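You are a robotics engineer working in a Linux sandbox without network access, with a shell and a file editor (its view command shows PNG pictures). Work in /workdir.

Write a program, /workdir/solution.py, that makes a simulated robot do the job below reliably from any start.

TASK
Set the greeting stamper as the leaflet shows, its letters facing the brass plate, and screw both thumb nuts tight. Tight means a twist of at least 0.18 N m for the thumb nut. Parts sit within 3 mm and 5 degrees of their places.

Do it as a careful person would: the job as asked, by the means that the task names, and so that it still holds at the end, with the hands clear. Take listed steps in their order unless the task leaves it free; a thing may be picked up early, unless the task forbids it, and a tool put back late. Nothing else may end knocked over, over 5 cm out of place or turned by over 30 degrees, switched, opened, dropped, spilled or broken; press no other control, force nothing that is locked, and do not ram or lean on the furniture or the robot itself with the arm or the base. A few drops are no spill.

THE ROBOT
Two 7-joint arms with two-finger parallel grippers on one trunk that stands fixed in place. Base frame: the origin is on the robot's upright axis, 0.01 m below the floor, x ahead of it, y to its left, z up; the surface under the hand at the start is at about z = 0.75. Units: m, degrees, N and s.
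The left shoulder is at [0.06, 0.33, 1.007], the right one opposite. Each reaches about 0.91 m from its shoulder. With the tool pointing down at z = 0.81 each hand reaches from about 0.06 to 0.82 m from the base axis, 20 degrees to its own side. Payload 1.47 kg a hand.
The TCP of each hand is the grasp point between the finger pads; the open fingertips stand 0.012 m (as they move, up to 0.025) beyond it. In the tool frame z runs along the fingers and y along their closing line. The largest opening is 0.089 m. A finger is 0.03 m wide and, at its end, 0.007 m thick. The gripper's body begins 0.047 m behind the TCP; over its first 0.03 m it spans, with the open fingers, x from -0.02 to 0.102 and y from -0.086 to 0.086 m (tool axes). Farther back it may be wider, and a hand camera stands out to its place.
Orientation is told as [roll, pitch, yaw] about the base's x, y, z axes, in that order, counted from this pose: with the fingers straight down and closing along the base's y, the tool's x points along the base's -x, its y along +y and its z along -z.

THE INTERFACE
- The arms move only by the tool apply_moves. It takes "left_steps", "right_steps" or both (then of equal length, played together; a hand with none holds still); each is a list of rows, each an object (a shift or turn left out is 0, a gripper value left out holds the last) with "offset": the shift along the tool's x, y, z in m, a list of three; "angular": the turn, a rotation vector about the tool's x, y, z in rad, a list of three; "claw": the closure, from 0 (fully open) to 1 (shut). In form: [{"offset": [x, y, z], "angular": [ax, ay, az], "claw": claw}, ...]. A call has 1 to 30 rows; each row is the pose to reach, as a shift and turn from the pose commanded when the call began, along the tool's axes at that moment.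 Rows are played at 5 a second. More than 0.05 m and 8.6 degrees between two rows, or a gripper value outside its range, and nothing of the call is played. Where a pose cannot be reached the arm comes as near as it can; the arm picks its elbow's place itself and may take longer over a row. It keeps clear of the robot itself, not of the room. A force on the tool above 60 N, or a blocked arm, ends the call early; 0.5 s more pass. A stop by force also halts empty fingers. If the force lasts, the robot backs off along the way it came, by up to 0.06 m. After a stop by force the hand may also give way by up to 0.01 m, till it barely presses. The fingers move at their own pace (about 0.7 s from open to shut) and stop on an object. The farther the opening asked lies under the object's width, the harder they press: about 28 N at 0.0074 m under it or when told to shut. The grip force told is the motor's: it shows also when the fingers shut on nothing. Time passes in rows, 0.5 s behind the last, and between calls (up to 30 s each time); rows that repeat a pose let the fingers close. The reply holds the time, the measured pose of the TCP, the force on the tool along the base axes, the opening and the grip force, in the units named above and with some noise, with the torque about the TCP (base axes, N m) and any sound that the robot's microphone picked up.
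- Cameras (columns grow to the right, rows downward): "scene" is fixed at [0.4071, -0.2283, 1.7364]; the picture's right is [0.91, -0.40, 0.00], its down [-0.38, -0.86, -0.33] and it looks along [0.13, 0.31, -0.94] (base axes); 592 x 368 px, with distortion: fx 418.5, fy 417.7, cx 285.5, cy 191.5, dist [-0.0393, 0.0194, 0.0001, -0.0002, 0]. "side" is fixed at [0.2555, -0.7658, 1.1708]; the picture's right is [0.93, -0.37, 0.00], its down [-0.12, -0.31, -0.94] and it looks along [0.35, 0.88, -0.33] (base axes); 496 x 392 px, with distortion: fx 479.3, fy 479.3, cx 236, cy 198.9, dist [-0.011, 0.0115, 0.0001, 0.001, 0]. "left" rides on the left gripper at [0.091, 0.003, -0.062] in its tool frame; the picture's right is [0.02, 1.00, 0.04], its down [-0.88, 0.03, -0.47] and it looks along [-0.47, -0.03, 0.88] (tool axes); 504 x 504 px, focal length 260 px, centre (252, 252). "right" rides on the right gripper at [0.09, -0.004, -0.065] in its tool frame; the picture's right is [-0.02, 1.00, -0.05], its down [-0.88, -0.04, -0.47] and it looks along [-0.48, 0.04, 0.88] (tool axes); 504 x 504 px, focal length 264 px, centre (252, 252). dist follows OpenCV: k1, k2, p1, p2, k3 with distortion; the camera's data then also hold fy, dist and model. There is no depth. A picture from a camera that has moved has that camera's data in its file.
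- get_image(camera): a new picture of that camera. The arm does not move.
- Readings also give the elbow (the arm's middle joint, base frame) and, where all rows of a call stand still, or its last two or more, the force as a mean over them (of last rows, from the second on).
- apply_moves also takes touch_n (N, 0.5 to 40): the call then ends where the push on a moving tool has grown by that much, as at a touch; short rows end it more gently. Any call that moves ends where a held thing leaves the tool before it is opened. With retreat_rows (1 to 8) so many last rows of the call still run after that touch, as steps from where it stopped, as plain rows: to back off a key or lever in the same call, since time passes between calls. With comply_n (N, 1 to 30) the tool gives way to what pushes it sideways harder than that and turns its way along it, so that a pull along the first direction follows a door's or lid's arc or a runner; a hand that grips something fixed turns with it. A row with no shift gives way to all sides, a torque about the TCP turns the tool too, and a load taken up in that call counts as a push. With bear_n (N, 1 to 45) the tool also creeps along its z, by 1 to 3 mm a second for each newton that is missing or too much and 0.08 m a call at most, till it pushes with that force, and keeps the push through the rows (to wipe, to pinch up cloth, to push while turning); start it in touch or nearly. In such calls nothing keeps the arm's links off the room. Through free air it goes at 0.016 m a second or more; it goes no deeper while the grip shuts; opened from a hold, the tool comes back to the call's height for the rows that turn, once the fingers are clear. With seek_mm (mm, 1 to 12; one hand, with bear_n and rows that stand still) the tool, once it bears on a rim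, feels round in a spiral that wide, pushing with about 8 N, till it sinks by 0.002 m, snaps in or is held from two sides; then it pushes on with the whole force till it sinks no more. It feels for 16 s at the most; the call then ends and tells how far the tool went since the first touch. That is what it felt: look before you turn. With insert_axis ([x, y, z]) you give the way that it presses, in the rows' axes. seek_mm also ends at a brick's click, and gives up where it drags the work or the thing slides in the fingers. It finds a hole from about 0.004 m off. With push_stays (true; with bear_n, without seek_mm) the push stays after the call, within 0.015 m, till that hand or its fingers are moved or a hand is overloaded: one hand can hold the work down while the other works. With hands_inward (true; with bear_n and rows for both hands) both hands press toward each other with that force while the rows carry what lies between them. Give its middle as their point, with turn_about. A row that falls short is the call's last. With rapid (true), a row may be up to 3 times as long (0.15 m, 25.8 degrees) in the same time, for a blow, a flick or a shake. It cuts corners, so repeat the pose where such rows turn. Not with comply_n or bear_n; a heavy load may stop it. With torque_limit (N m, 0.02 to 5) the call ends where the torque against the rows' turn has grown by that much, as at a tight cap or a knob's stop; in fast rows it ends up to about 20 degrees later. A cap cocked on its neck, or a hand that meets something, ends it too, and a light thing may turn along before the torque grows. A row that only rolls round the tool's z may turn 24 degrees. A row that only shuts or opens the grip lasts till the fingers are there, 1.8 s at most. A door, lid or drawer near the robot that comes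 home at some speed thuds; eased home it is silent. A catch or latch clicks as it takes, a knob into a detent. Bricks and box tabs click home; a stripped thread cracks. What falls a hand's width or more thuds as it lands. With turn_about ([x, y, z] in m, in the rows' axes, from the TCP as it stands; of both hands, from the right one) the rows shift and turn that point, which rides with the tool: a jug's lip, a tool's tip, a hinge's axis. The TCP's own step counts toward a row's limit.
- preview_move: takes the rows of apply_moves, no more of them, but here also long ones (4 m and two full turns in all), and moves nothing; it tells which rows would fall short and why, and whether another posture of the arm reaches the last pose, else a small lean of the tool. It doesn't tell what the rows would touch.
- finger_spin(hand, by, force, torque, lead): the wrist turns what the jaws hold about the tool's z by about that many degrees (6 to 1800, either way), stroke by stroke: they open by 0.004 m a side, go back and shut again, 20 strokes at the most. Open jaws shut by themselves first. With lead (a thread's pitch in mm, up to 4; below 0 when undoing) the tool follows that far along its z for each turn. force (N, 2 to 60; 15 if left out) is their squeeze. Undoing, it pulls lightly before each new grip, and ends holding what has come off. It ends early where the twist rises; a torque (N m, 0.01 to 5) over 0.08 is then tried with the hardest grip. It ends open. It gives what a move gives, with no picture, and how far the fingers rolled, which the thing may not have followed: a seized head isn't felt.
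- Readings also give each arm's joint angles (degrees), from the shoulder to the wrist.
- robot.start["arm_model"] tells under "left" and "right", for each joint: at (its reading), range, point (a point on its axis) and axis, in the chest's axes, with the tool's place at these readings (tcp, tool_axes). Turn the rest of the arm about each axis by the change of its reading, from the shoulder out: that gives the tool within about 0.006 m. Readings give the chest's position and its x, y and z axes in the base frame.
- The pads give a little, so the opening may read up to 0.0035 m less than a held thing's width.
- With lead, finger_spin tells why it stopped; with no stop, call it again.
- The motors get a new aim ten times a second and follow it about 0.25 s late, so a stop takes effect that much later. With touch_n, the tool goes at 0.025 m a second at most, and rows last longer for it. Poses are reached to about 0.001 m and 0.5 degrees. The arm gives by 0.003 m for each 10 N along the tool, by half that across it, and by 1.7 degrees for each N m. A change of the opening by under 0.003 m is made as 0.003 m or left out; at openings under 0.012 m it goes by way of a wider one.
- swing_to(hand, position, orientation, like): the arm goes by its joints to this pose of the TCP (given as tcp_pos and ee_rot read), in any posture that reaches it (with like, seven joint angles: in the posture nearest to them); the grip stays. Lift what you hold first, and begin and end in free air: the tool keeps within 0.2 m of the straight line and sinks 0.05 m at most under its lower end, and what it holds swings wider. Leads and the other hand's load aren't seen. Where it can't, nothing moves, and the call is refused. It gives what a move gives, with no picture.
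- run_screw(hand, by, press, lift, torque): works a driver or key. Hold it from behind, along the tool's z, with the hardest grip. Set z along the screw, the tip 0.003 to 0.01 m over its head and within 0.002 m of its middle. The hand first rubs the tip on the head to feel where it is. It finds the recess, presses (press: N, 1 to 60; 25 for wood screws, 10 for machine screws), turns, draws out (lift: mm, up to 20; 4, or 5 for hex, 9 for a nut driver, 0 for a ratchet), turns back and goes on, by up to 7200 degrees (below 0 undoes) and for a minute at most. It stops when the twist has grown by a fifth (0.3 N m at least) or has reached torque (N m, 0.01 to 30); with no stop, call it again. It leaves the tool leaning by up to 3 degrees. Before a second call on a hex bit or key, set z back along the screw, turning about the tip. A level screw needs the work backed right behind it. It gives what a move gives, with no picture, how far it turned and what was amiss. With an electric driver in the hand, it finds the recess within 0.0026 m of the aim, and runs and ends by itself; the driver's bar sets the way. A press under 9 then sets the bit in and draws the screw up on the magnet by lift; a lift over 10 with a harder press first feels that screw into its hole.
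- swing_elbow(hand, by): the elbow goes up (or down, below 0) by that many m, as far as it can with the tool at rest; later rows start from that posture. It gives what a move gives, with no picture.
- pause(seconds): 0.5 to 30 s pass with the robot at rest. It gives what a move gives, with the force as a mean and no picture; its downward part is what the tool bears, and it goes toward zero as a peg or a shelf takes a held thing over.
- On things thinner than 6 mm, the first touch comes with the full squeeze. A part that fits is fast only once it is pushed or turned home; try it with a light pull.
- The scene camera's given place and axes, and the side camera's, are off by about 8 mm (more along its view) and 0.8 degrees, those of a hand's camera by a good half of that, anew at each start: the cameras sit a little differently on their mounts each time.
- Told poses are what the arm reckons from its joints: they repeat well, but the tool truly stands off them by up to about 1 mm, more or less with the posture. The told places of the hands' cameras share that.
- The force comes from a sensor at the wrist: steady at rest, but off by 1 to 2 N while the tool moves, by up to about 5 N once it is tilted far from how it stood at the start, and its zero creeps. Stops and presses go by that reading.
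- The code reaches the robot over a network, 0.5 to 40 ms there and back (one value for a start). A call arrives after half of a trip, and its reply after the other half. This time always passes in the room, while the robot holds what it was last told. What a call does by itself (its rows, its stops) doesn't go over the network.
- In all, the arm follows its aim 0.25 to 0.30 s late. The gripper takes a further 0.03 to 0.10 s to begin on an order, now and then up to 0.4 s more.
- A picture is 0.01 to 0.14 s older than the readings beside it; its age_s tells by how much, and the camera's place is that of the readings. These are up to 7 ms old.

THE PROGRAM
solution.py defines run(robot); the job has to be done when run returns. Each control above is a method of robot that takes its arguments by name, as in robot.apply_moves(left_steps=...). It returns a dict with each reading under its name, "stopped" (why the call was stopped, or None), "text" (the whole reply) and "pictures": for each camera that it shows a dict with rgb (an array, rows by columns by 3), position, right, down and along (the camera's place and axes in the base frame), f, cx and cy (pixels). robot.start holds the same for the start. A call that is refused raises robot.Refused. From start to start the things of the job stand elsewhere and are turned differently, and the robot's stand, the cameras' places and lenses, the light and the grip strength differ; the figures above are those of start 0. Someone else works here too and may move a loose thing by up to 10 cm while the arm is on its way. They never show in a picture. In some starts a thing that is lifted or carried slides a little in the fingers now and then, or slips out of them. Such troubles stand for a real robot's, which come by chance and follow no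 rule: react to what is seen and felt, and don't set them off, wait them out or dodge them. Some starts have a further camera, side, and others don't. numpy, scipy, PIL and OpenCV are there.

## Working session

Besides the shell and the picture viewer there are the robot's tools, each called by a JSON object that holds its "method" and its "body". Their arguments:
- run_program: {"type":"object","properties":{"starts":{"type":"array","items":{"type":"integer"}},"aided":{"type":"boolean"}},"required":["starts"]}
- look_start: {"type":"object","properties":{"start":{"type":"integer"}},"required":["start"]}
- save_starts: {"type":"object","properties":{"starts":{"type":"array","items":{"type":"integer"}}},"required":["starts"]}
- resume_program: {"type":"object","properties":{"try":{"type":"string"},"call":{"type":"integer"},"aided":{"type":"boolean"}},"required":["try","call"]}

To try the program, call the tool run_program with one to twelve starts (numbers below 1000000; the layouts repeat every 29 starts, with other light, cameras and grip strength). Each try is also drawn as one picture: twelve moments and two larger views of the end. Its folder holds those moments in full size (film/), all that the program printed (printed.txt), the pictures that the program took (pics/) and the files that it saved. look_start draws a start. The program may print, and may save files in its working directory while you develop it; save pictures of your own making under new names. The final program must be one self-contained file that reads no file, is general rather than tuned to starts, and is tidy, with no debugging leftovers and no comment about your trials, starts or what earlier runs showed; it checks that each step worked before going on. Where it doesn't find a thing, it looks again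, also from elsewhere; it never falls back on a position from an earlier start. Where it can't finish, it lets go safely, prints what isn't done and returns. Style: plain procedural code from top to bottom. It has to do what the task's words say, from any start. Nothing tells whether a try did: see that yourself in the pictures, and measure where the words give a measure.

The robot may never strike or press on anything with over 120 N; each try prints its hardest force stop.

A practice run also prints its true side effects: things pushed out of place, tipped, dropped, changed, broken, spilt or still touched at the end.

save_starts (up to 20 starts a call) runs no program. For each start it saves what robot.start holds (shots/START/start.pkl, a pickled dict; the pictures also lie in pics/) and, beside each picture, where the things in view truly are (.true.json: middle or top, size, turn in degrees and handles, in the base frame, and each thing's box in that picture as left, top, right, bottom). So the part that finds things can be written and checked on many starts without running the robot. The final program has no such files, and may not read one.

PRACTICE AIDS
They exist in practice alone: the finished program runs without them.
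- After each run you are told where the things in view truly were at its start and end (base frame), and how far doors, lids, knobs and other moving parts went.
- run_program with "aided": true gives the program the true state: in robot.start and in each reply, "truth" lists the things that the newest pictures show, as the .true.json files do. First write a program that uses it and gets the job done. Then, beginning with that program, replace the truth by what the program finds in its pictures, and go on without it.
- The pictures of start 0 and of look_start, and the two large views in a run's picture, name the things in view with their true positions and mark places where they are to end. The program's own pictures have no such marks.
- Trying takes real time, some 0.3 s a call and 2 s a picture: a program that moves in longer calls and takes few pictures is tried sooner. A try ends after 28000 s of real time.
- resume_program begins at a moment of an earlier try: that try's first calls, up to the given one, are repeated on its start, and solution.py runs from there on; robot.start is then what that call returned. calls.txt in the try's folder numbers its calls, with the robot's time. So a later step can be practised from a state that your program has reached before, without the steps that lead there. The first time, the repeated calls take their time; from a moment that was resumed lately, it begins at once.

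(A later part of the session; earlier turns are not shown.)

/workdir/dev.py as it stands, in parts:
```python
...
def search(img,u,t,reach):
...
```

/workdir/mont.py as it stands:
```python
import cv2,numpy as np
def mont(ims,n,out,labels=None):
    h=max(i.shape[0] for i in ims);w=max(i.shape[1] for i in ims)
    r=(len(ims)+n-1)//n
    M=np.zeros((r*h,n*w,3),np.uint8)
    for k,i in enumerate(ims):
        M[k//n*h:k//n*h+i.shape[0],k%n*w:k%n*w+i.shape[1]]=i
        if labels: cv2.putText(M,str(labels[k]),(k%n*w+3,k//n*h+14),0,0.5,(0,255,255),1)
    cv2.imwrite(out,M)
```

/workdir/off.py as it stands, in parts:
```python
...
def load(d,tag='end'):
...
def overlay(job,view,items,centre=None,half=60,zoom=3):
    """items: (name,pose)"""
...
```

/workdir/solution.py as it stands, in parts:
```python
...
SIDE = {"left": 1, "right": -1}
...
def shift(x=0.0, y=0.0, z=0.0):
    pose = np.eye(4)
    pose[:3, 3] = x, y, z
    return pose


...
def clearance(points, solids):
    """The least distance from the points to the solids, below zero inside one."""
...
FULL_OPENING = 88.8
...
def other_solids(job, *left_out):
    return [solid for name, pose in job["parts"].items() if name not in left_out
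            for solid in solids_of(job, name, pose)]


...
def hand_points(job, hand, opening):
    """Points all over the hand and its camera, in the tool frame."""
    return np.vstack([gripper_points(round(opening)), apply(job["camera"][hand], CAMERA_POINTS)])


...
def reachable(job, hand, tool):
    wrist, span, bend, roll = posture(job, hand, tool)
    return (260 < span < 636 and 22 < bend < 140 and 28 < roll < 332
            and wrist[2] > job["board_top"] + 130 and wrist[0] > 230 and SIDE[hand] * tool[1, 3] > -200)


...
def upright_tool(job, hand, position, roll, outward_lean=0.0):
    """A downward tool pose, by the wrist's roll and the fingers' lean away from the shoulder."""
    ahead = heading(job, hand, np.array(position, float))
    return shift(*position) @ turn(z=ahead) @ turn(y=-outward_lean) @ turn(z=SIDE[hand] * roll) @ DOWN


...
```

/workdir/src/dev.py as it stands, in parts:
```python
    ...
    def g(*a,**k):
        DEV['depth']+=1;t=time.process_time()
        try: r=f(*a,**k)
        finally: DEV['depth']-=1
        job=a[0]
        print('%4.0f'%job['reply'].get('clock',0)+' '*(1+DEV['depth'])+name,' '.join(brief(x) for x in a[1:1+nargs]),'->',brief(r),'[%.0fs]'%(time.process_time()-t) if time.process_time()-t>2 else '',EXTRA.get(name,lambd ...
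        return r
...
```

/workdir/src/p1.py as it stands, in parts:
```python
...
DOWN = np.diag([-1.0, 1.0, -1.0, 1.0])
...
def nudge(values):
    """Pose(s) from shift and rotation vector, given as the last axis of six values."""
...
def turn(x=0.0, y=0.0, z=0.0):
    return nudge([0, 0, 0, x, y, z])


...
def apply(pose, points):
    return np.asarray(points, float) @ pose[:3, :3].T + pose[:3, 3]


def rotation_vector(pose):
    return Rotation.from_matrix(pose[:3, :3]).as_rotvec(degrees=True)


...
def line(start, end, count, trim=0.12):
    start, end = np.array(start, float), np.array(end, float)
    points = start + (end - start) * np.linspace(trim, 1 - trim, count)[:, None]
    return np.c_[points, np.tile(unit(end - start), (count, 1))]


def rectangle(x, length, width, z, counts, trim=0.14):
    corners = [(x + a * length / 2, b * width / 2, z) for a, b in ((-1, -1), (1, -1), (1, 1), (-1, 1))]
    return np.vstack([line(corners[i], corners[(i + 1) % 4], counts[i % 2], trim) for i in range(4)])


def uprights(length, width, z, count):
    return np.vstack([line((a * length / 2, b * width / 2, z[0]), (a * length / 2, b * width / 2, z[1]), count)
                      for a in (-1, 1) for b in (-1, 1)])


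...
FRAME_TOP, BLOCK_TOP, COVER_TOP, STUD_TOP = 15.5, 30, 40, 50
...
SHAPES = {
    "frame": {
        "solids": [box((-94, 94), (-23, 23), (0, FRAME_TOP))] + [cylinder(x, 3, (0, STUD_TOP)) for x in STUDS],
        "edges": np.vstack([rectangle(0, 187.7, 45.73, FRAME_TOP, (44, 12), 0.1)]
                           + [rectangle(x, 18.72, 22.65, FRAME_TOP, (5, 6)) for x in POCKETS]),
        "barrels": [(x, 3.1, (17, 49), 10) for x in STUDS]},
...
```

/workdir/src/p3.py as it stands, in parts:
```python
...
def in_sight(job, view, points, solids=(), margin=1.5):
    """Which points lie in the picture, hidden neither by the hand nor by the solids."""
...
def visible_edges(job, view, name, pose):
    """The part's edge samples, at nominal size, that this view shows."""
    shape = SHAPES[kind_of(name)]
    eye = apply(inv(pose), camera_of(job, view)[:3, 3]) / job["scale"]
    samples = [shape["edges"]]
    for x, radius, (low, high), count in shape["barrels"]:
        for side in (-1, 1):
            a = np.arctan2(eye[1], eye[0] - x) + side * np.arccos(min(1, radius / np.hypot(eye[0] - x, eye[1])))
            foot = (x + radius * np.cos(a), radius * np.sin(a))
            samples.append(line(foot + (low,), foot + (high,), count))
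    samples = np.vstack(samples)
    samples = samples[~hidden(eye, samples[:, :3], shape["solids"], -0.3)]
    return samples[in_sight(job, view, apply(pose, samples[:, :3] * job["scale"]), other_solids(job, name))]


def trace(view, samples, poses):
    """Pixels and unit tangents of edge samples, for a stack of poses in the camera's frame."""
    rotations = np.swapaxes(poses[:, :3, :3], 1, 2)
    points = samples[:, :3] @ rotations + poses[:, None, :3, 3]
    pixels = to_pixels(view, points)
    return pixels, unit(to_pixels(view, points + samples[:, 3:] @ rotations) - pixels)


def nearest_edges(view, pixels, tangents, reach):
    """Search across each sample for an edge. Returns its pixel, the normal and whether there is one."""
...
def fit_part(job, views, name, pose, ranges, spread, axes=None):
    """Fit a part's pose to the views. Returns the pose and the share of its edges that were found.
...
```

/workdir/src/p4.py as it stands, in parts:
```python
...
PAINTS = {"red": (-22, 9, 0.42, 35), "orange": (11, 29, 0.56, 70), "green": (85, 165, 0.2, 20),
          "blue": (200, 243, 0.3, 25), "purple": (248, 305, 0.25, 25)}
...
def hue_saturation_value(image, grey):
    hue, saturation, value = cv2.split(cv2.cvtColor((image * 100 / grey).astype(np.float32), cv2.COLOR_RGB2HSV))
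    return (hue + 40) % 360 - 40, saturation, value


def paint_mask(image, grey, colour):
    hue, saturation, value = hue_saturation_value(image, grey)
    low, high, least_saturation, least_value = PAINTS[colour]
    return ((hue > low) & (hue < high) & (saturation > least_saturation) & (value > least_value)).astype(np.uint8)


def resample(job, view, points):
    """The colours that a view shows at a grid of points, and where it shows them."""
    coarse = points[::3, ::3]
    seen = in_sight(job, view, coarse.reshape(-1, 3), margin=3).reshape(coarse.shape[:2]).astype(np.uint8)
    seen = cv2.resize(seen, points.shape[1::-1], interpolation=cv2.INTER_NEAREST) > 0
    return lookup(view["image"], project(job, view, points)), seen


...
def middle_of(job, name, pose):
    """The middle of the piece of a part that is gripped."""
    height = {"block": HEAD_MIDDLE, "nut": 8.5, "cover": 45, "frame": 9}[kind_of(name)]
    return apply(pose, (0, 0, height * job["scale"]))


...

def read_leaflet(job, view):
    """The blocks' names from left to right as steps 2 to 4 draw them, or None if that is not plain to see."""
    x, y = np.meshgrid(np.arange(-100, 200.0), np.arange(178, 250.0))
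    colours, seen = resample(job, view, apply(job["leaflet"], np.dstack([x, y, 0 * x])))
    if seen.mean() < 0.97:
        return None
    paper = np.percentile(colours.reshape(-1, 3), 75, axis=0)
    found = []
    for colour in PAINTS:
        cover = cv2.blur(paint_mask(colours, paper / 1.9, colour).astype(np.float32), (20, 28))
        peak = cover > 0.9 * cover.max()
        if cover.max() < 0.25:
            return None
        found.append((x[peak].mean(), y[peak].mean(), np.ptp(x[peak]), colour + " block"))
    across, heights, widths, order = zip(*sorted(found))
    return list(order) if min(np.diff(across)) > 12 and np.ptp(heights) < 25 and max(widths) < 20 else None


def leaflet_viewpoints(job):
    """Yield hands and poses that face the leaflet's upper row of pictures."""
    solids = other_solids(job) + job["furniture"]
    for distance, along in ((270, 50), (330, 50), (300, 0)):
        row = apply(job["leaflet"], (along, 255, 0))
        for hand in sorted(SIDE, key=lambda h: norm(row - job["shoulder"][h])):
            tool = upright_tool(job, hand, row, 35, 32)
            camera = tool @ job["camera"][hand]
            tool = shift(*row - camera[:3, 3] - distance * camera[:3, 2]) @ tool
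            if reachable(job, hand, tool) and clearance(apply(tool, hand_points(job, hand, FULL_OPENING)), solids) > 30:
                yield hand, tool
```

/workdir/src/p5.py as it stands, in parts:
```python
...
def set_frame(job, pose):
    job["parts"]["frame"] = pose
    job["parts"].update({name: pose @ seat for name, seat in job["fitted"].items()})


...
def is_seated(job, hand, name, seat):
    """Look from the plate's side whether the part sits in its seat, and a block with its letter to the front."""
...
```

View /workdir/v/a.png

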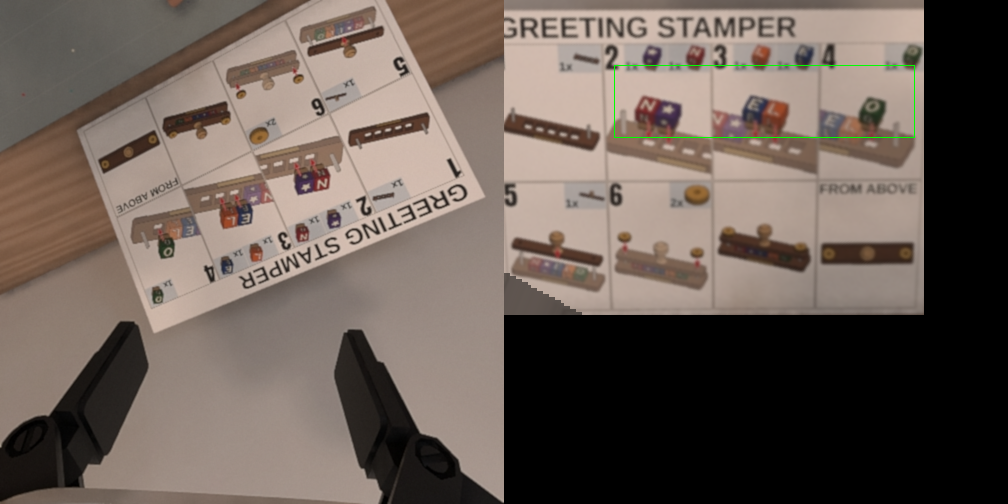

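```bash
cd /workdir && python - <<'EOF'
from off import *
job,V=load('runs/008_start7')
view=V[19]
x, y = np.meshgrid(np.arange(-100, 200.0), np.arange(178, 250.0))
colours, seen = resample(job, view, apply(job["leaflet"], np.dstack([x, y, 0 * x])))
paper = np.percentile(colours.reshape(-1, 3), 75, axis=0);print(paper,seen.mean())
ims=[np.clip(colours*220/paper,0,255).astype('u1')[::-1,:,::-1]]
for colour in PAINTS:
    m=paint_mask(colours, paper / 1.9, colour);ims.append(np.dstack([m[::-1]*255]*3))
    cover = cv2.blur(m.astype(np.float32), (20, 28))
    peak = cover > 0.9 * cover.max()
    print(colour,cover.max(),x[peak].mean(), y[peak].mean(), np.ptp(x[peak]))
mont([cv2.resize(i,None,fx=1.5,fy=1.5) for i in ims],2,'v/a.png')
h,s,v=hue_saturation_value(colours,paper/1.9)
print(h[26,150:180:2],s[26,150:180:2],v[26,150:180:2],sep='\n')
EOF
```

```text
[193.49 173.82 162.32] 1.0
red 0.28392857 -66.83098591549296 201.14084507042253 7.0
orange 0.375 64.3061224489796 201.5408163265306 9.0
green 0.28214285 159.4 203.36 5.0
blue 0.18571429 39.979166666666664 204.83333333333334 2.0
purple 0.45714286 -46.02 202.1 4.0
[ 5.56 14.41 16.91 17.88 16.56 16.38 16.93 17.37 17.83 17.82 16.92 15.38 12.86 11.26 74.08]
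[0.42 0.45 0.26 0.19 0.31 0.44 0.52 0.63 0.68 0.68 0.67 0.54 0.2  0.03 0.  ]
[116.75 140.07 161.48 159.71 141.48 144.21 149.68 149.18 151.57 145.26 128.68 114.69 139.86 172.37 180.34]
```

View /workdir/v/a.png

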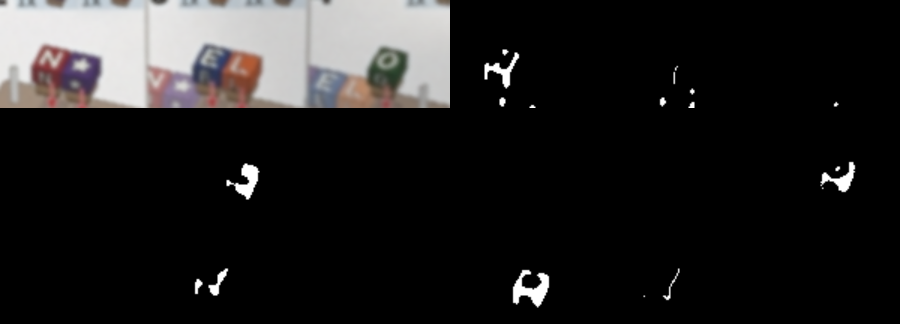

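```bash
cd /workdir && python - <<'EOF'
s=open('src/p4.py').read()
old=s[s.index("def read_leaflet("):]
new='''def read_leaflet(job, view):
    """The blocks' names from left to right as steps 2 to 4 draw them, or None if that is not plain to see.

    Each step draws its new blocks in full colour, in one row, and those already set pale.
    """
    x, y = np.meshgrid(np.arange(-100, 200.0), np.arange(175, 245.0))
    colours, seen = resample(job, view, apply(job["leaflet"], np.dstack([x, y, 0 * x])))
    hue, saturation, _ = hue_saturation_value(colours, np.percentile(colours.reshape(-1, 3), 75, axis=0))
    found = []
    for colour, (low, high, least_saturation, _) in PAINTS.items():
        ink = cv2.blur(((hue > low) & (hue < high) & seen) * saturation ** 3, (20, 24))
        peak = ink >= 0.9 * ink.max()
        if ink.max() < 0.15 * least_saturation ** 3:
            return None
        found.append((x[peak].mean(), y[peak].mean(), np.ptp(x[peak]), colour + " block"))
    across, heights, widths, order = zip(*sorted(found))
    return list(order) if min(np.diff(across)) > 12 and np.ptp(heights) < 15 and max(widths) < 20 else None


def leaflet_viewpoints(job):
    """Yield hands and poses that face the leaflet's upper row of pictures."""
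    solids = other_solids(job) + job["furniture"]
    row = apply(job["leaflet"], (50, 235, 0))
    hands = sorted(SIDE, key=lambda hand: norm(row - job["shoulder"][hand]))
    for distance, lean, hand in itertools.product((280, 330, 380), (30, 42), hands):
        tool = upright_tool(job, hand, row, 35, lean)
        camera = tool @ job["camera"][hand]
        tool = shift(*row - camera[:3, 3] - distance * camera[:3, 2]) @ tool
        if reachable(job, hand, tool) and clearance(apply(tool, hand_points(job, hand, FULL_OPENING)), solids) > 30:
            yield hand, tool


'''
s=s.replace(old,new)
open('src/p4.py','w').write(s)
EOF
python - <<'EOF'
from off import *
job,V=load('runs/008_start7')
print(read_leaflet(job,V[19]));print(list(map(brief,leaflet_viewpoints(job))))
EOF
cat > build.sh <<'EOF'
#!/bin/bash
cd /workdir; cat src/p[1-6].py src/dev.py src/$1.py > solution.py; python -c "import solution"
EOF
chmod +x build.sh; ./build.sh x2
```

```text
['red block', 'purple block', 'blue block', 'orange block', 'green block']
['(right <817.9 -286.6 1056.0 v1.2,-42.0 y-33.4>)', '(right <806.6 -272.5 1112.7 v0.9,-30.0 y-33.4>)', '(right <774.5 -273.5 1077.1 v1.2,-42.0 y-33.4>)', '(right <768.5 -259.3 1142.3 v0.9,-30.0 y-33.4>)', '(right <731.1 -260.4 1098.1 v1.2,-42.0 y-33.4>)']
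```

{"method": "run_program", "body": {"starts": [7], "aided": true}}

```text
start 7: the program crashed; ended at 1024 s after 621 calls; force stops 0; side effects: none; picture: runs/009_start7/film.png
truly, at the start (base frame, m): stamper frame middle [0.673, -0.124, 0.779], turned 87.0 degrees; red type block middle [0.512, -0.239, 0.769], turned -118.0 degrees; purple type block middle [0.582, 0.062, 0.769], turned 144.0 degrees; blue type block middle [0.495, -0.163, 0.764], turned 81.0 degrees; orange type block middle [0.498, -0.317, 0.769], turned 125.0 degrees; green type block middle [0.676, 0.062, 0.769], turned -153.0 degrees; stamper cover middle [0.768, -0.14, 0.783], turned -92.0 degrees; thumb nut middle [0.669, -0.277, 0.76], turned 121.0 degrees; thumb nut middle [0.705, -0.472, 0.76], turned -112.0 degrees; stamper parts board middle [0.67, -0.198, 0.75], turned -100.0 degrees
truly, at the end (base frame, m): stamper frame middle [0.672, -0.118, 0.779], turned 86.0 degrees; red type block middle [0.669, -0.168, 0.771], turned 86.0 degrees; purple type block middle [0.671, -0.143, 0.771], turned 86.0 degrees; blue type block middle [0.673, -0.118, 0.771], turned 86.0 degrees; orange type block middle [0.674, -0.093, 0.771], turned 86.0 degrees; green type block middle [0.676, -0.067, 0.771], turned 86.0 degrees; stamper cover middle [0.672, -0.117, 0.816], turned 86.0 degrees; thumb nut middle [0.669, -0.277, 0.76], turned 121.0 degrees; thumb nut middle [0.705, -0.472, 0.76], turned -112.0 degrees; painted t-shirt middle [0.73, 0.37, 0.779], its own corners (two of the hem, then the upper outer ends) [[0.809, 0.361, 0.749], [0.736, 0.366, 0.749], [0.7, 0.476, 0.749], [0.77, 0.285, 0.749]], the middle of its top edge [0.652, 0.408, 0.753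], 20% lying open; stamper parts board middle [0.67, -0.198, 0.75], turned -100.0 degrees
sert right -> True  
 872   fit_part (view93) frame -> (<672.2 -117.0 752.9 ^-0.0,0.0 y86.2> 0.89)  
 872   fit_part (view93) cover -> (<672.5 -116.6 786.2 ^0.0,-0.2 y-93.9> 0.94)  
 872  is_seated right cover -> False  
 877    fit_part (view94) cover -> (<674.9 -119.0 753.0 ^-0.0,-0.1 y-93.3> 0.60)  
 883    fit_part (view94 view95) cover -> (<674.9 -119.4 753.0 ^-0.0,-0.1 y-93.9> 0.38)  
 888    fit_part (view94 view95 view96) cover -> (<675.0 -119.3 753.2 ^-0.0,-0.1 y-94.0> 0.38)  
 888   examine cover <672.1 -116.2 786.2 ^-0.0,-0.1 y-93.8> -> False  None
 941    fit_part (view106) cover -> (<643.1 587.3 747.2 ^-0.0,0.0 y169.8> 0.35)  
 948    fit_part (view106 view107) cover -> (<643.2 586.9 747.9 ^0.0,0.0 y169.8> 0.20)  
 948   examine cover <632.0 576.0 753.2 ^-0.0,0.0 y170.0> -> False  None
 954    fit_part (view108) cover -> (<435.2 597.6 747.1 ^0.0,0.0 y168.0> 0.16)  
 954   examine cover <444.0 608.0 753.2 ^-0.0,0.0 y170.0> -> False  None
 957    fit_part (view109) cover -> (<462.0 478.0 747.0 ^-0.0,0.0 y75.0> 0.00)  
 957   examine cover <462.0 478.0 753.2 ^-0.0,0.0 y75.0> -> False  None
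 961    fit_part (view110) cover -> (<662.3 579.5 746.8 ^-0.0,-0.0 y174.2> 0.11)  
 961   examine cover <658.0 570.0 753.2 ^-0.0,0.0 y170.0> -> False  None
1007    fit_part (view119) cover -> (<494.0 432.0 747.0 ^-0.0,0.0 y75.0> 0.00)  
1007   examine cover <494.0 432.0 753.2 ^-0.0,0.0 y75.0> -> False  None
1009    fit_part (view120) cover -> (<491.0 461.2 747.0 ^-0.0,-0.0 y73.7> 0.01)  
1009   examine cover <502.0 458.0 753.2 ^-0.0,0.0 y75.0> -> False  None
1013    fit_part (view121) cover -> (<641.6 587.7 747.1 ^0.0,0.0 y169.8> 0.33)  
1018    fit_part (view121 view122) cover -> (<641.8 587.4 747.5 ^0.0,0.0 y169.8> 0.18)  
1018   examine cover <632.0 576.0 753.2 ^-0.0,0.0 y170.0> -> False  None
1024    fit_part (view123) cover -> (<652.6 373.5 746.9 ^-0.0,0.0 y91.2> 0.20)  
1024   examine cover <646.0 380.0 753.2 ^-0.0,0.0 y90.0> -> False  None
1024  locate cover -> False [14s] 
1024 fit_in cover -> False [29s] 
CHECKPOINT end 1024.5
Traceback (most recent call last):
  File "solution.py", line 1501, in run
    assert fit_in(job,'cover',shift(z=BLOCK_TOP*job['scale']))
           ~~~~~~^^^^^^^^^^^^^^^^^^^^^^^^^^^^^^^^^^^^^^^^^^^^^
AssertionError
```

```bash
cd /workdir; sed -n '/CHECKPOINT located/,/is_seated right cover/p' runs/009_start7/printed.txt > a.txt; wc -l a.txt; head -44 a.txt | cut -c1-190; grep -c "is_seated.*False" a.txt
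```

```text
251 a.txt
CHECKPOINT located 235.8
 236  choose_grip red block -> (right <0.0 0.0 42.8 v-0.0,0.0 y0.0> 29.19)  
 248   fit_part (view37) red block -> (<511.5 -238.4 752.8 ^-0.0,0.0 y-118.4> 0.95)  
 253   creep right <511.5 -238.4 795.5 v-0.0,0.0 y-118.4> -> 0.57  <511.2 -238.9 795.6 v-0.0,-0.1 y-118.2>[-0.2, -0.3, -0.1]
 254  pick right red block -> True  (red block <0.5 -0.1 43.0 v-0.0,0.0 y0.0>) w29.3
 262    fit_part (view38) red block -> (<670.4 -173.3 823.2 ^-0.3,-0.2 y87.4> 0.73)  
 262    fit_part (view38) red block -> (<669.9 -183.3 829.4 ^-11.7,0.3 y87.4> 0.79)  
 262   check_hold  -> True  <0.2 -0.1 43.0 v-0.0,0.0 y0.0> w29.3
 262   fit_part (view38) frame -> (<672.5 -123.7 753.2 ^-0.0,-0.0 y87.2> 0.92)  
 266    fit_part (view39) red block -> (<669.9 -173.8 774.5 ^0.1,-0.2 y86.9> 0.63)  
 266    fit_part (view39) red block -> (<669.4 -184.4 782.1 ^-9.7,0.3 y86.9> 0.69)  
 266   check_hold  -> True  <0.3 -0.1 43.0 v0.0,0.1 y-0.0> w29.3
 266   fit_part (view39) frame -> (<672.5 -123.2 753.0 ^-0.0,-0.0 y87.2> 0.88)  
 274   creep right <670.0 -173.0 793.5 v0.1,0.0 y87.2> -> 3.87  <670.6 -173.1 797.3 v0.2,-0.0 y86.9>[0.0, -0.4, 0.0]
 274  insert right -> True  
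 285   fit_part (view40) frame -> (<672.8 -123.6 753.3 ^-0.0,-0.0 y87.4> 0.93)  
 285   fit_part (view40) red block -> (<670.3 -173.5 754.2 ^-0.1,-0.3 y87.2> 0.86)  
 285  is_seated right red block -> True  
 285 fit_in red block -> True  
 285  choose_grip purple block -> (right <6.0 0.0 42.8 v-0.0,0.0 y0.0> 29.19)  
 291   fit_part (view41) purple block -> (<582.0 61.6 753.2 ^0.0,-0.0 y144.0> 0.95)  
 296   creep right <577.2 65.1 796.0 v0.0,-0.0 y144.0> -> 0.25  <577.4 65.0 796.0 v-0.0,0.1 y143.9>[0.0, -0.2, -0.2]
 298  pick right purple block -> True  (purple block <5.8 -0.1 42.9 v-0.0,0.0 y0.0>) w29.3
 303    fit_part (view42) purple block -> (<672.0 -148.2 823.1 ^0.1,-0.0 y87.7> 0.73)  
 303    fit_part (view42) purple block -> (<671.9 -149.5 823.6 ^-2.0,0.1 y87.6> 0.93)  
 303   check_hold  -> True  <6.8 -0.1 42.3 v-0.0,2.2 y0.0> w29.3
 303   fit_part (view42) frame -> (<672.9 -123.2 753.0 ^-0.0,-0.0 y87.3> 0.94)  
 303  insert right -> False  
 310   creep right <601.7 -146.9 803.8 v0.0,2.2 y-180.0> -> 0.61  <601.6 -147.3 803.4 v0.1,2.2 y179.9>[0.0, -0.2, -0.3]
 316   creep right <601.7 -146.9 792.8 v0.0,2.2 y-180.0> -> 3.70  <602.0 -146.8 796.5 v0.0,1.9 y179.8>[0.1, -0.2, 0.2]
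 322  set_aside right -> None  
 332    fit_part (view43 view44) purple block -> (<606.3 -147.0 753.2 ^-0.4,0.1 y180.0> 0.88)  
 332   examine purple block <607.5 -146.8 754.0 ^-0.0,-0.3 y179.8> -> True  <606.3 -146.8 753.2 ^0.0,-0.0 y180.0>
 332  locate purple block -> True  
 332  choose_grip purple block -> (right <6.0 0.0 42.8 v-0.0,0.0 y0.0> 29.19)  
 337   fit_part (view45) purple block -> (<606.2 -146.9 753.2 ^-0.0,-0.0 y-179.8> 0.93)  
 342   creep right <600.2 -146.9 796.0 v-0.0,-0.0 y-179.8> -> 0.60  <599.7 -146.7 795.8 v-0.1,0.1 y-179.8>[0.1, -0.3, -0.4]
 344  pick right purple block -> True  (purple block <6.6 -0.1 42.6 v-0.0,0.0 y0.0>) w29.3
 350    fit_part (view46) purple block -> (<671.8 -148.5 822.9 ^-0.0,0.1 y87.1> 0.74)  
 350    fit_part (view46) purple block -> (<671.8 -150.1 823.6 ^-2.5,0.2 y87.1> 0.84)  
 350   check_hold  -> True  <6.6 -0.1 42.6 v-0.0,0.0 y0.0> w29.3
 350   fit_part (view46) frame -> (<673.0 -123.1 753.0 ^-0.0,-0.0 y87.3> 0.94)  
 353    fit_part (view47) purple block -> (<671.3 -148.0 773.8 ^0.2,0.0 y87.1> 0.67)  
 353    fit_part (view47) purple block -> (<671.1 -150.6 775.7 ^-2.9,0.2 y87.1> 0.75)  
1
```

```bash
cd /workdir && grep -E "creep|insert|check_hold|is_seated|pick" a.txt | tail -n 48 | cut -c1-150; python - <<'EOF'
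from off import *
job,V=load('runs/009_start7','located')
ims=[]
for n,name,x in ((38,'red block',0.5),(39,'red block',.5),(42,'purple block',5.8)):
    v=V[n];job['parts']={}
    p=v['tool']@shift(x,0,43)@DOWN
    ims.append(overlay(job,v,[(name,p)],half=55,zoom=3))
mont(ims,3,'v/a.png')
EOF
```

```text
 590   check_hold  -> True  <6.2 0.0 43.1 v0.0,-0.1 y-0.0> w29.3
 594   check_hold  -> True  <6.2 0.0 43.1 v0.0,-0.3 y-0.0> w29.3
 602   creep right <676.1 -64.6 793.6 v-0.3,0.0 y87.5> -> 3.70  <676.2 -65.0 797.3 v-0.2,0.0 y87.5>[-0.3, 0.0, 0.1]
 602  insert right -> True  
 613  is_seated right green block -> True  
 623   creep right <766.8 -141.3 813.5 v9.6,-2.9 y-106.8> -> 0.58  <767.0 -140.9 813.1 v9.4,-2.8 y-106.8>[0.0, 0.2, -0.7]
 625  pick right cover -> True  (cover <-8.5 -0.0 60.3 v-0.0,-10.0 y165.0>) w30.7
 629   check_hold  -> True  <-8.2 -0.2 60.3 v0.2,-9.9 y165.0> w30.7
 632   check_hold  -> True  <-8.2 -0.3 60.3 v0.3,-9.9 y165.0> w30.7
 638   creep right <672.6 -120.9 842.4 v9.4,-3.3 y-107.8> -> 23.77  <673.3 -120.8 866.2 v9.6,-3.3 y-107.8>[-0.3, -0.1, 0.0]
 642   check_hold  -> True  <-8.1 -0.3 60.3 v0.3,-9.8 y165.0> w30.7
 648   creep right <672.9 -120.0 842.4 v9.3,-3.2 y-107.6> -> 23.66  <673.4 -119.7 866.1 v9.6,-3.3 y-107.8>[0.0, -0.1, -0.2]
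 652   check_hold  -> True  <-8.1 -0.3 60.3 v0.3,-9.8 y165.1> w30.7
 658   creep right <673.4 -119.3 842.6 v9.2,-3.3 y-107.7> -> 23.38  <673.9 -119.3 866.0 v9.3,-3.3 y-107.8>[0.1, 0.2, 0.2]
 661   check_hold  -> True  <-7.9 -0.3 60.3 v0.3,-9.6 y165.2> w30.7
 668   creep right <672.7 -120.7 842.3 v9.1,-3.2 y-107.6> -> 22.04  <673.1 -121.8 864.3 v9.2,-3.2 y-107.3>[-0.6, -0.9, -0.3]
 671   check_hold  -> True  <-7.8 -0.3 60.3 v0.3,-9.5 y165.2> w30.7
 677   creep right <673.8 -119.6 842.5 v9.0,-3.1 y-107.7> -> 22.84  <674.3 -120.2 865.3 v8.9,-3.0 y-107.7>[-0.7, -0.8, -0.6]
 680   check_hold  -> True  <-7.8 -0.3 60.3 v0.3,-9.4 y165.2> w30.7
 687   creep right <672.1 -118.5 842.5 v8.8,-3.2 y-108.2> -> 23.64  <672.2 -118.0 866.1 v8.9,-3.3 y-108.3>[0.0, -0.1, 0.1]
 688  insert right -> False [4s] 
 693   creep right <592.9 -126.6 822.0 v9.0,-2.7 y-104.8> -> 0.43  <592.6 -126.9 822.0 v9.0,-2.8 y-104.9>[-0.1, -0.1, -1.0]
 699   creep right <592.9 -126.6 811.0 v9.0,-2.7 y-104.8> -> 2.86  <593.1 -126.6 813.9 v9.1,-2.7 y-104.9>[-0.2, -0.2, 0.0]
 726   creep right <594.1 -125.2 813.6 v0.1,-0.1 y89.7> -> 0.50  <594.1 -124.7 813.7 v0.1,-0.0 y90.0>[-0.3, 0.1, -0.4]
 728  pick right cover -> True  (cover <0.5 0.0 61.1 v-0.0,0.0 y0.0>) w31.3
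 736   check_hold  -> True  <0.8 0.0 61.1 v0.0,0.0 y-0.3> w31.3
 740   check_hold  -> True  <0.8 0.0 61.0 v0.0,0.0 y-0.3> w31.3
 746   creep right <673.4 -117.5 842.7 v-0.0,-0.0 y-93.6> -> 22.01  <673.3 -117.8 864.7 v-0.2,0.0 y-93.9>[0.0, -0.7, -0.6]
 750   check_hold  -> True  <0.8 0.0 61.0 v0.0,0.1 y-0.3> w31.3
 756   creep right <673.6 -117.5 842.6 v-0.1,-0.0 y-93.8> -> 21.36  <673.7 -117.7 864.0 v-0.2,-0.1 y-93.9>[0.0, -0.8, -0.4]
 760   check_hold  -> True  <0.8 0.0 60.9 v0.0,0.1 y-0.3> w31.3
 766   creep right <673.5 -116.4 842.6 v-0.1,-0.0 y-93.9> -> 20.92  <673.2 -117.0 863.5 v-0.2,0.0 y-93.9>[-0.3, -0.2, -1.2]
 770   check_hold  -> True  <0.8 0.0 60.9 v0.0,0.1 y-0.3> w31.3
 780   creep right <672.6 -118.3 842.5 v-0.1,-0.0 y-93.9> -> 4.89  <673.0 -118.7 847.4 v-0.2,0.0 y-93.9>[0.1, 0.1, 0.1]
 783   check_hold  -> True  <0.8 -0.0 60.8 v0.1,0.1 y-0.3> w31.3
 793   creep right <673.4 -117.3 842.5 v-0.1,-0.1 y-93.9> -> 4.73  <673.7 -117.7 847.2 v-0.2,0.0 y-93.9>[-0.2, 0.2, -0.1]
 796   check_hold  -> True  <0.8 -0.0 60.8 v0.1,0.1 y-0.3> w31.3
 806   creep right <671.8 -117.2 842.4 v-0.1,-0.1 y-94.0> -> 4.67  <672.2 -117.4 847.1 v-0.2,0.0 y-93.9>[-0.2, 0.1, 0.1]
 807  insert right -> False [5s] 
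 812   creep right <593.4 -125.1 822.0 v-0.1,-0.1 y-90.3> -> 0.22  <593.5 -125.2 822.2 v0.1,-0.1 y-90.2>[-0.3, -0.1, -0.9]
 818   creep right <593.4 -125.1 811.0 v-0.1,-0.1 y-90.3> -> 2.61  <593.8 -125.1 813.6 v0.0,0.1 y-90.3>[-1.3, -0.6, 3.4]
 844   creep right <594.0 -124.6 813.5 v0.1,0.1 y-90.0> -> 0.71  <594.2 -125.0 813.0 v0.2,-0.1 y-90.0>[-0.3, -0.1, -0.4]
 845  pick right cover -> True  (cover <0.4 -0.2 60.4 v-0.0,0.0 y0.0>) w31.3
 849   check_hold  -> True  <0.3 -0.3 60.3 v0.1,-0.2 y-0.2> w31.3
 853   check_hold  -> True  <0.3 -0.3 60.2 v0.1,-0.3 y-0.2> w31.3
 862   creep right <672.1 -117.2 841.9 v0.3,-0.1 y-93.8> -> 4.42  <672.1 -116.8 846.3 v0.3,-0.1 y-94.0>[-0.1, 0.0, -0.6]
 862  insert right -> True  
 872  is_seated right cover -> False  
```

View /workdir/v/a.png

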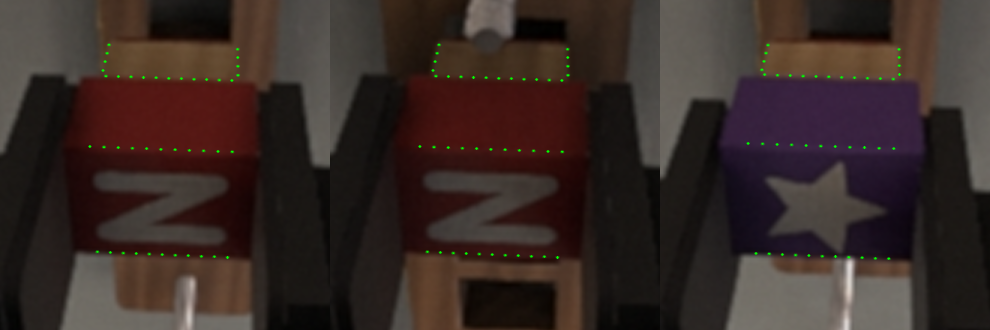

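```bash
cd /workdir && grep -E "^ (73[0-9]|74[0-9]|750) " runs/009_start7/printed.txt | cut -c1-150; python - <<'EOF'
from off import *
job,V=load('runs/009_start7','blocks')
import re
L=open('runs/009_start7/printed.txt').read().split('\n')
def P(s):
    m=re.search(r'<(\S+) (\S+) (\S+) ([v^])(\S+),(\S+) y(\S+)>',s);g=m.groups()
    p=shift(*map(float,g[:3]))@turn(float(g[4]),float(g[5]))@turn(z=float(g[6]))
    return p@DOWN if g[3]=='v' else p
A=[l for l in L if l.startswith(' 740') and 'fit_part' in l]
n=int(re.search(r'view(\d+)',A[0]).group(1));v=V[n]
c,f=P(A[0]),P(A[2]);set_frame(job,f);job['parts']['cover']=c
ims=[overlay(job,v,[('cover',c),('frame',f)],centre=apply(c,(x,0,-12)),half=60,zoom=4) for x in (-75,75)]
mont(ims,2,'v/a.png')
EOF
```

```text
 736    fit_part (view81) cover -> (<674.2 -116.5 824.3 ^-0.1,-0.1 y-93.0> 0.81)  
 736    fit_part (view81) cover -> (<674.2 -116.4 824.7 ^0.1,-0.2 y-93.0> 0.83)  
 736   check_hold  -> True  <0.8 0.0 61.1 v0.0,0.0 y-0.3> w31.3
 736   fit_part (view81) frame -> (<673.4 -116.7 752.9 ^-0.0,0.0 y86.6> 0.82)  
 740    fit_part (view82) cover -> (<673.9 -116.4 810.1 ^-0.1,-0.0 y-93.6> 0.77)  
 740    fit_part (view82) cover -> (<673.9 -116.4 810.5 ^0.0,-0.1 y-93.6> 0.78)  
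 740   check_hold  -> True  <0.8 0.0 61.0 v0.0,0.0 y-0.3> w31.3
 740   fit_part (view82) frame -> (<673.5 -116.7 752.9 ^-0.0,0.0 y86.6> 0.79)  
 746   creep right <673.4 -117.5 842.7 v-0.0,-0.0 y-93.6> -> 22.01  <673.3 -117.8 864.7 v-0.2,0.0 y-93.9>[0.0, -0.7, -0.6]
 750    fit_part (view83) cover -> (<673.9 -116.8 809.5 ^-0.1,-0.0 y-93.5> 0.77)  
 750    fit_part (view83) cover -> (<673.9 -116.8 809.8 ^0.1,-0.1 y-93.5> 0.80)  
 750   check_hold  -> True  <0.8 0.0 61.0 v0.0,0.1 y-0.3> w31.3
 750   fit_part (view83) frame -> (<673.7 -116.7 752.9 ^-0.0,0.0 y86.6> 0.88)  
```

View /workdir/v/a.png

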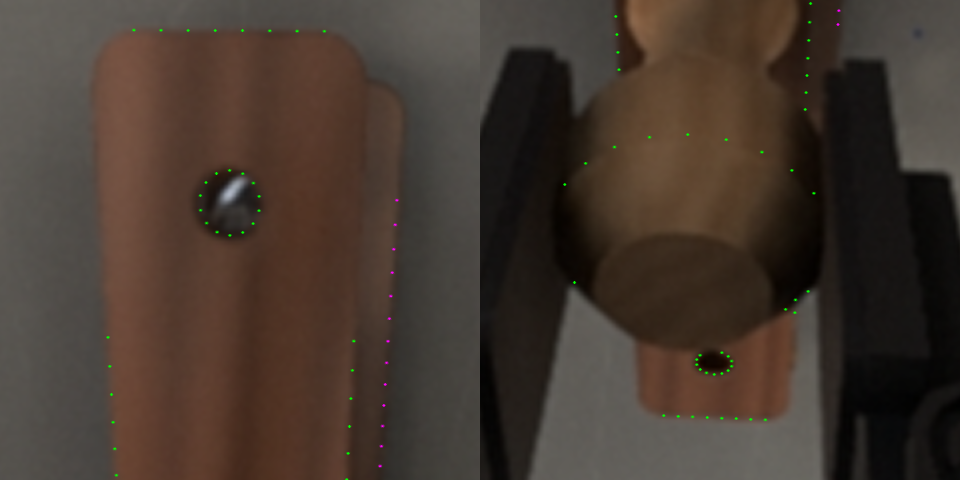

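```bash
cd /workdir && python - <<'EOF'
s=open('src/p3.py').read()
s=s.replace('''    return samples[in_sight(job, view, apply(pose, samples[:, :3] * job["scale"]), other_solids(job, name))]''',
'''    margin = 0 if any(name == held for held, _ in job["held"].values()) else 1.5
    return samples[in_sight(job, view, apply(pose, samples[:, :3] * job["scale"]), other_solids(job, name), margin)]''')
open('src/p3.py','w').write(s)
s=open('off.py').read()
s+='''
import re
def P(s,k=0):
    g=re.findall(r'<(\\S+) (\\S+) (\\S+) ([v^])(\\S+),(\\S+) y(\\S+)>',s)[k]
    p=shift(*map(float,g[:3]))@turn(float(g[4]),float(g[5]))@turn(z=float(g[6]))
    return p@DOWN if g[3]=='v' else p
'''
open('off.py','w').write(s)
EOF
cat > t5.py <<'EOF'
from off import *
job,V=load('runs/009_start7','located')
L=open('runs/009_start7/printed.txt').read().split('\n')
cases=[]
for i,l in enumerate(L):
    if ' pick ' in l and 'True' in l and 'block' in l:
        name=' '.join(l.split()[3:5]);ih=P(l);cases.append((name,ih,int(re.search(r'view(\d+)',L[i+1]).group(1))))
job['parts']={}
groups={'top+x':line((10.8,-12,30),(10.8,12,30),9),'top-x':line((-10.8,-12,30),(-10.8,12,30),9),'low+x':line((10.8,-9,14.8),(10.8,9,14.8),9),'shank':line((9,-9,3),(9,9,3),9),
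 'side+':line((-10,13.8,30),(10,13.8,30),9),'side-':line((10,-13.8,30),(-10,-13.8,30),9),'up+':line((10.8,13.8,30),(10.8,13.8,15),9),'up-':line((10.8,-13.8,15),(10.8,-13.8,30),9),'sh+':line((9,11,12),(9,11,3),9),'sh-':line((9,-11,3),(9,-11,12),9)}
print(list(groups))
for name,ih,n in cases:
    v=V[n]
    if ih[0,0]>0: ih=ih@turn(z=180)
    ih=ih@turn(z=180)
    out=[]
    for k,e in groups.items():
        px,t=trace(v,e,(inv(job['camera'][v['hand']])@ih@np.diag([job['scale']]*3+[1]))[None])
        q,nr,f=nearest_edges(v,px[0],t[0],2);out.append(np.median(((q-px[0])*nr).sum(1)))
    print(name[:3],v['hand'][0],np.array(out))
EOF
python t5.py
```

```text
Traceback (most recent call last):
  File "/workdir/t5.py", line 7, in <module>
    name=' '.join(l.split()[3:5]);ih=P(l);cases.append((name,ih,int(re.search(r'view(\d+)',L[i+1]).group(1))))
                                                                    ^^^^^^^^^^^^^^^^^^^^^^^^^^^^^^^^^^^^
AttributeError: 'NoneType' object has no attribute 'group'
```

```bash
cd /workdir && sed -i "s/and 'block' in l:/and 'block' in l and 'view' in L[i+1]:/" t5.py; python t5.py; grep -E " pick | insert |set_aside|creep.* -> (3|[1-9][0-9])" runs/009_start7/printed.txt | head -32 | cut -c1-140
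```

```text
['top+x', 'top-x', 'low+x', 'shank', 'side+', 'side-', 'up+', 'up-', 'sh+', 'sh-']
red r [ 1.55  0.67  0.5  -0.15 -0.35 -0.43 -0.53 -0.19  1.18  0.32]
pur r [ 1.99  0.37  0.52 -0.07 -0.5  -0.59 -0.08  0.44 -0.2   0.04]
pur r [ 1.44 -0.02  0.1  -0.38 -0.66 -0.62  0.36  0.41 -0.1   0.02]
blu r [-0.56  0.2   0.43 -0.1  -0.32 -0.65 -0.1   0.04  0.22 -0.06]
ora r [-0.39  0.43  0.43 -0.3   0.01 -0.67  0.72  0.84  0.51  0.11]
gre r [ 1.36  0.03  0.2  -1.11 -0.25 -0.76 -0.41 -0.32  0.17  1.03]
gre r [-0.37  0.48  0.37  0.47  0.3  -0.72  0.28 -0.18  0.48 -0.08]
 254  pick right red block -> True  (red block <0.5 -0.1 43.0 v-0.0,0.0 y0.0>) w29.3
 274   creep right <670.0 -173.0 793.5 v0.1,0.0 y87.2> -> 3.87  <670.6 -173.1 797.3 v0.2,-0.0 y86.9>[0.0, -0.4, 0.0]
 274  insert right -> True  
 298  pick right purple block -> True  (purple block <5.8 -0.1 42.9 v-0.0,0.0 y0.0>) w29.3
 303  insert right -> False  
 316   creep right <601.7 -146.9 792.8 v0.0,2.2 y-180.0> -> 3.70  <602.0 -146.8 796.5 v0.0,1.9 y179.8>[0.1, -0.2, 0.2]
 322  set_aside right -> None  
 344  pick right purple block -> True  (purple block <6.6 -0.1 42.6 v-0.0,0.0 y0.0>) w29.3
 373  insert right -> True  
 397  pick right blue block -> True  (blue block <6.3 -0.0 42.9 v-0.0,0.0 y0.0>) w29.3
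 415  insert right -> True  
 438  pick right orange block -> True  (orange block <5.5 0.1 42.6 v-0.0,0.0 y0.0>) w29.3
 456  insert right -> True  
 486  pick left green block -> True  (green block <-0.6 -0.1 43.2 v-0.0,0.0 y0.0>) w29.3
 486  insert left -> False  
 503   creep left <583.0 -83.4 793.5 v-0.0,0.0 y45.0> -> 3.43  <583.1 -82.6 796.8 v0.1,-0.2 y44.9>[-0.3, -0.6, 1.1]
 509  set_aside left -> None  
 537  pick right green block -> True  (green block <-6.4 0.0 43.0 v-0.0,0.0 y180.0>) w29.3
 546  insert right -> False  
 564  set_aside right -> None  
 586  pick right green block -> True  (green block <6.4 0.1 43.1 v-0.0,0.0 y0.0>) w29.3
 602   creep right <676.1 -64.6 793.6 v-0.3,0.0 y87.5> -> 3.70  <676.2 -65.0 797.3 v-0.2,0.0 y87.5>[-0.3, 0.0, 0.1]
 602  insert right -> True  
 625  pick right cover -> True  (cover <-8.5 -0.0 60.3 v-0.0,-10.0 y165.0>) w30.7
 638   creep right <672.6 -120.9 842.4 v9.4,-3.3 y-107.8> -> 23.77  <673.3 -120.8 866.2 v9.6,-3.3 y-107.8>[-0.3, -0.1, 0.0]
 648   creep right <672.9 -120.0 842.4 v9.3,-3.2 y-107.6> -> 23.66  <673.4 -119.7 866.1 v9.6,-3.3 y-107.8>[0.0, -0.1, -0.2]
 658   creep right <673.4 -119.3 842.6 v9.2,-3.3 y-107.7> -> 23.38  <673.9 -119.3 866.0 v9.3,-3.3 y-107.8>[0.1, 0.2, 0.2]
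 668   creep right <672.7 -120.7 842.3 v9.1,-3.2 y-107.6> -> 22.04  <673.1 -121.8 864.3 v9.2,-3.2 y-107.3>[-0.6, -0.9, -0.3]
 677   creep right <673.8 -119.6 842.5 v9.0,-3.1 y-107.7> -> 22.84  <674.3 -120.2 865.3 v8.9,-3.0 y-107.7>[-0.7, -0.8, -0.6]
 687   creep right <672.1 -118.5 842.5 v8.8,-3.2 y-108.2> -> 23.64  <672.2 -118.0 866.1 v8.9,-3.3 y-108.3>[0.0, -0.1, 0.1]
 688  insert right -> False [4s] 
 705  set_aside right -> None  
```

```bash
cd /workdir && sed -n '/ 537  pick/,/ 546  insert/p' runs/009_start7/printed.txt | cut -c1-150; cat >> t5.py <<'EOF'
import off
for label,E in (('old',SHAPES['block']['edges']),
  ('new',np.vstack([rectangle(0, 21.8, 28, z, (9, 11)) for z in (14.8, BLOCK_TOP)]+ [uprights(21.8, 28, (15, BLOCK_TOP), 6), uprights(18, 22, (3, 15), 5),rectangle(0,18,22,3,(7,9))])),
  ('mid',np.vstack([rectangle(0, 21.7, 27.8, z, (9, 11)) for z in (14.8, BLOCK_TOP)]+ [uprights(21.7, 27.8, (15, BLOCK_TOP), 6), uprights(18, 22, (3, 15), 5),rectangle(0,18,22,3,(7,9))]))):
  SHAPES['block']['edges']=E;print(label)
  for name,ih,n in cases:
    v=V[n];job['held']={v['hand']:(name,ih)};out=''
    for d in ([0]*6,[3,0,-4,0,10,0]):
        axes = v["tool"] @ shift(*middle_of(job, name, ih))
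        p,q=fit_part(job,[v],name,axes@nudge(d)@inv(axes)@v['tool']@ih,(7,0,9,0,24,0) if d[0] else [0]*6,(9,.1,9,.3,20,.3),axes)
        e=inv(v['tool'])@p;out+=' %s pitch %.1f q%.2f |'%(e[:3,3]-ih[:3,3],rotation_vector(e@inv(ih))[1],q)
    print(name[:3],out)
EOF
python t5.py | tail -24
```

```text
 537  pick right green block -> True  (green block <-6.4 0.0 43.0 v-0.0,0.0 y180.0>) w29.3
 542    fit_part (view62) green block -> (<676.6 -72.8 823.2 ^0.2,-0.3 y87.3> 0.63)  
 542    fit_part (view62) green block -> (<677.0 -64.0 828.2 ^10.2,-0.8 y87.4> 0.74)  
 542   check_hold  -> True  <-6.4 0.0 43.0 v0.0,0.1 y180.0> w29.3
 542   fit_part (view62) frame -> (<673.4 -122.4 753.1 ^-0.0,-0.0 y87.3> 0.85)  
 546    fit_part (view63) green block -> (<675.6 -73.0 774.0 ^-0.2,0.0 y87.4> 0.74)  
 546    fit_part (view63) green block -> (<675.7 -71.6 774.7 ^1.6,-0.1 y87.4> 0.95)  
 546   check_hold  -> True  <-5.0 0.0 42.3 v0.0,2.0 y180.0> w29.3
 546   fit_part (view63) frame -> (<673.8 -122.0 753.3 ^-0.0,-0.0 y87.4> 0.96)  
 546  insert right -> False  
old
red  [-0.22  0.02  0.15] pitch 1.1 q0.90 | [-0.1   0.02  0.08] pitch 1.1 q0.90 |
pur  [ 0.88  0.03 -0.4 ] pitch 2.2 q0.85 | [ 0.84  0.03 -0.37] pitch 2.2 q0.88 |
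pur  [ 0.83  0.04 -0.12] pitch 2.2 q0.88 | [ 1.38  0.01 -0.56] pitch 2.4 q0.82 |
blu  [ 0.91 -0.   -0.19] pitch 2.7 q0.89 | [ 2.15 -0.01 -0.  ] pitch 9.8 q0.65 |
ora  [ 1.41  0.   -0.77] pitch 2.5 q0.79 | [ 1.48  0.   -0.81] pitch 2.6 q0.81 |
gre  [ 0.28 -0.    0.16] pitch 1.6 q0.77 | [0.34 0.   0.12] pitch 1.7 q0.77 |
gre  [-0.33 -0.02 -0.34] pitch -1.1 q0.79 | [ 1.44 -0.   -0.79] pitch 2.7 q0.79 |
new
red  [ 0.88  0.02 -0.56] pitch 1.8 q0.76 | [ 0.92  0.02 -0.59] pitch 1.8 q0.74 |
pur  [0.48 0.03 0.04] pitch 2.4 q0.86 | [ 0.57  0.03 -0.04] pitch 2.4 q0.86 |
pur  [0.73 0.02 0.05] pitch 2.4 q0.83 | [0.77 0.02 0.03] pitch 2.5 q0.82 |
blu  [ 0.61 -0.01  0.16] pitch 2.9 q0.89 | [ 0.66 -0.01  0.12] pitch 2.9 q0.90 |
ora  [ 0.86  0.02 -0.27] pitch 2.6 q0.92 | [ 0.84  0.01 -0.23] pitch 2.6 q0.92 |
gre  [-0.05  0.02  0.57] pitch 1.9 q0.58 | [0.5  0.01 0.19] pitch 2.2 q0.61 |
gre  [-0.54  0.01  0.11] pitch -0.6 q0.87 | [0.27 0.   0.17] pitch 2.5 q0.83 |
mid
red  [0.22 0.04 0.13] pitch 1.8 q0.90 | [ 0.29  0.04 -0.01] pitch 1.7 q0.89 |
pur  [0.47 0.04 0.02] pitch 2.2 q0.87 | [ 0.49  0.03 -0.01] pitch 2.2 q0.86 |
pur  [0.62 0.04 0.15] pitch 2.4 q0.86 | [0.74 0.03 0.01] pitch 2.3 q0.83 |
blu  [ 0.56 -0.01  0.15] pitch 2.7 q0.90 | [ 0.59 -0.01  0.12] pitch 2.7 q0.90 |
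ora  [ 0.91  0.01 -0.35] pitch 2.5 q0.88 | [ 0.9   0.01 -0.35] pitch 2.4 q0.89 |
gre  [0.24 0.02 0.31] pitch 1.9 q0.62 | [0.37 0.02 0.23] pitch 2.0 q0.63 |
gre  [-0.37 -0.01 -0.12] pitch -0.7 q0.83 | [ 0.44 -0.02 -0.04] pitch 2.5 q0.78 |
```

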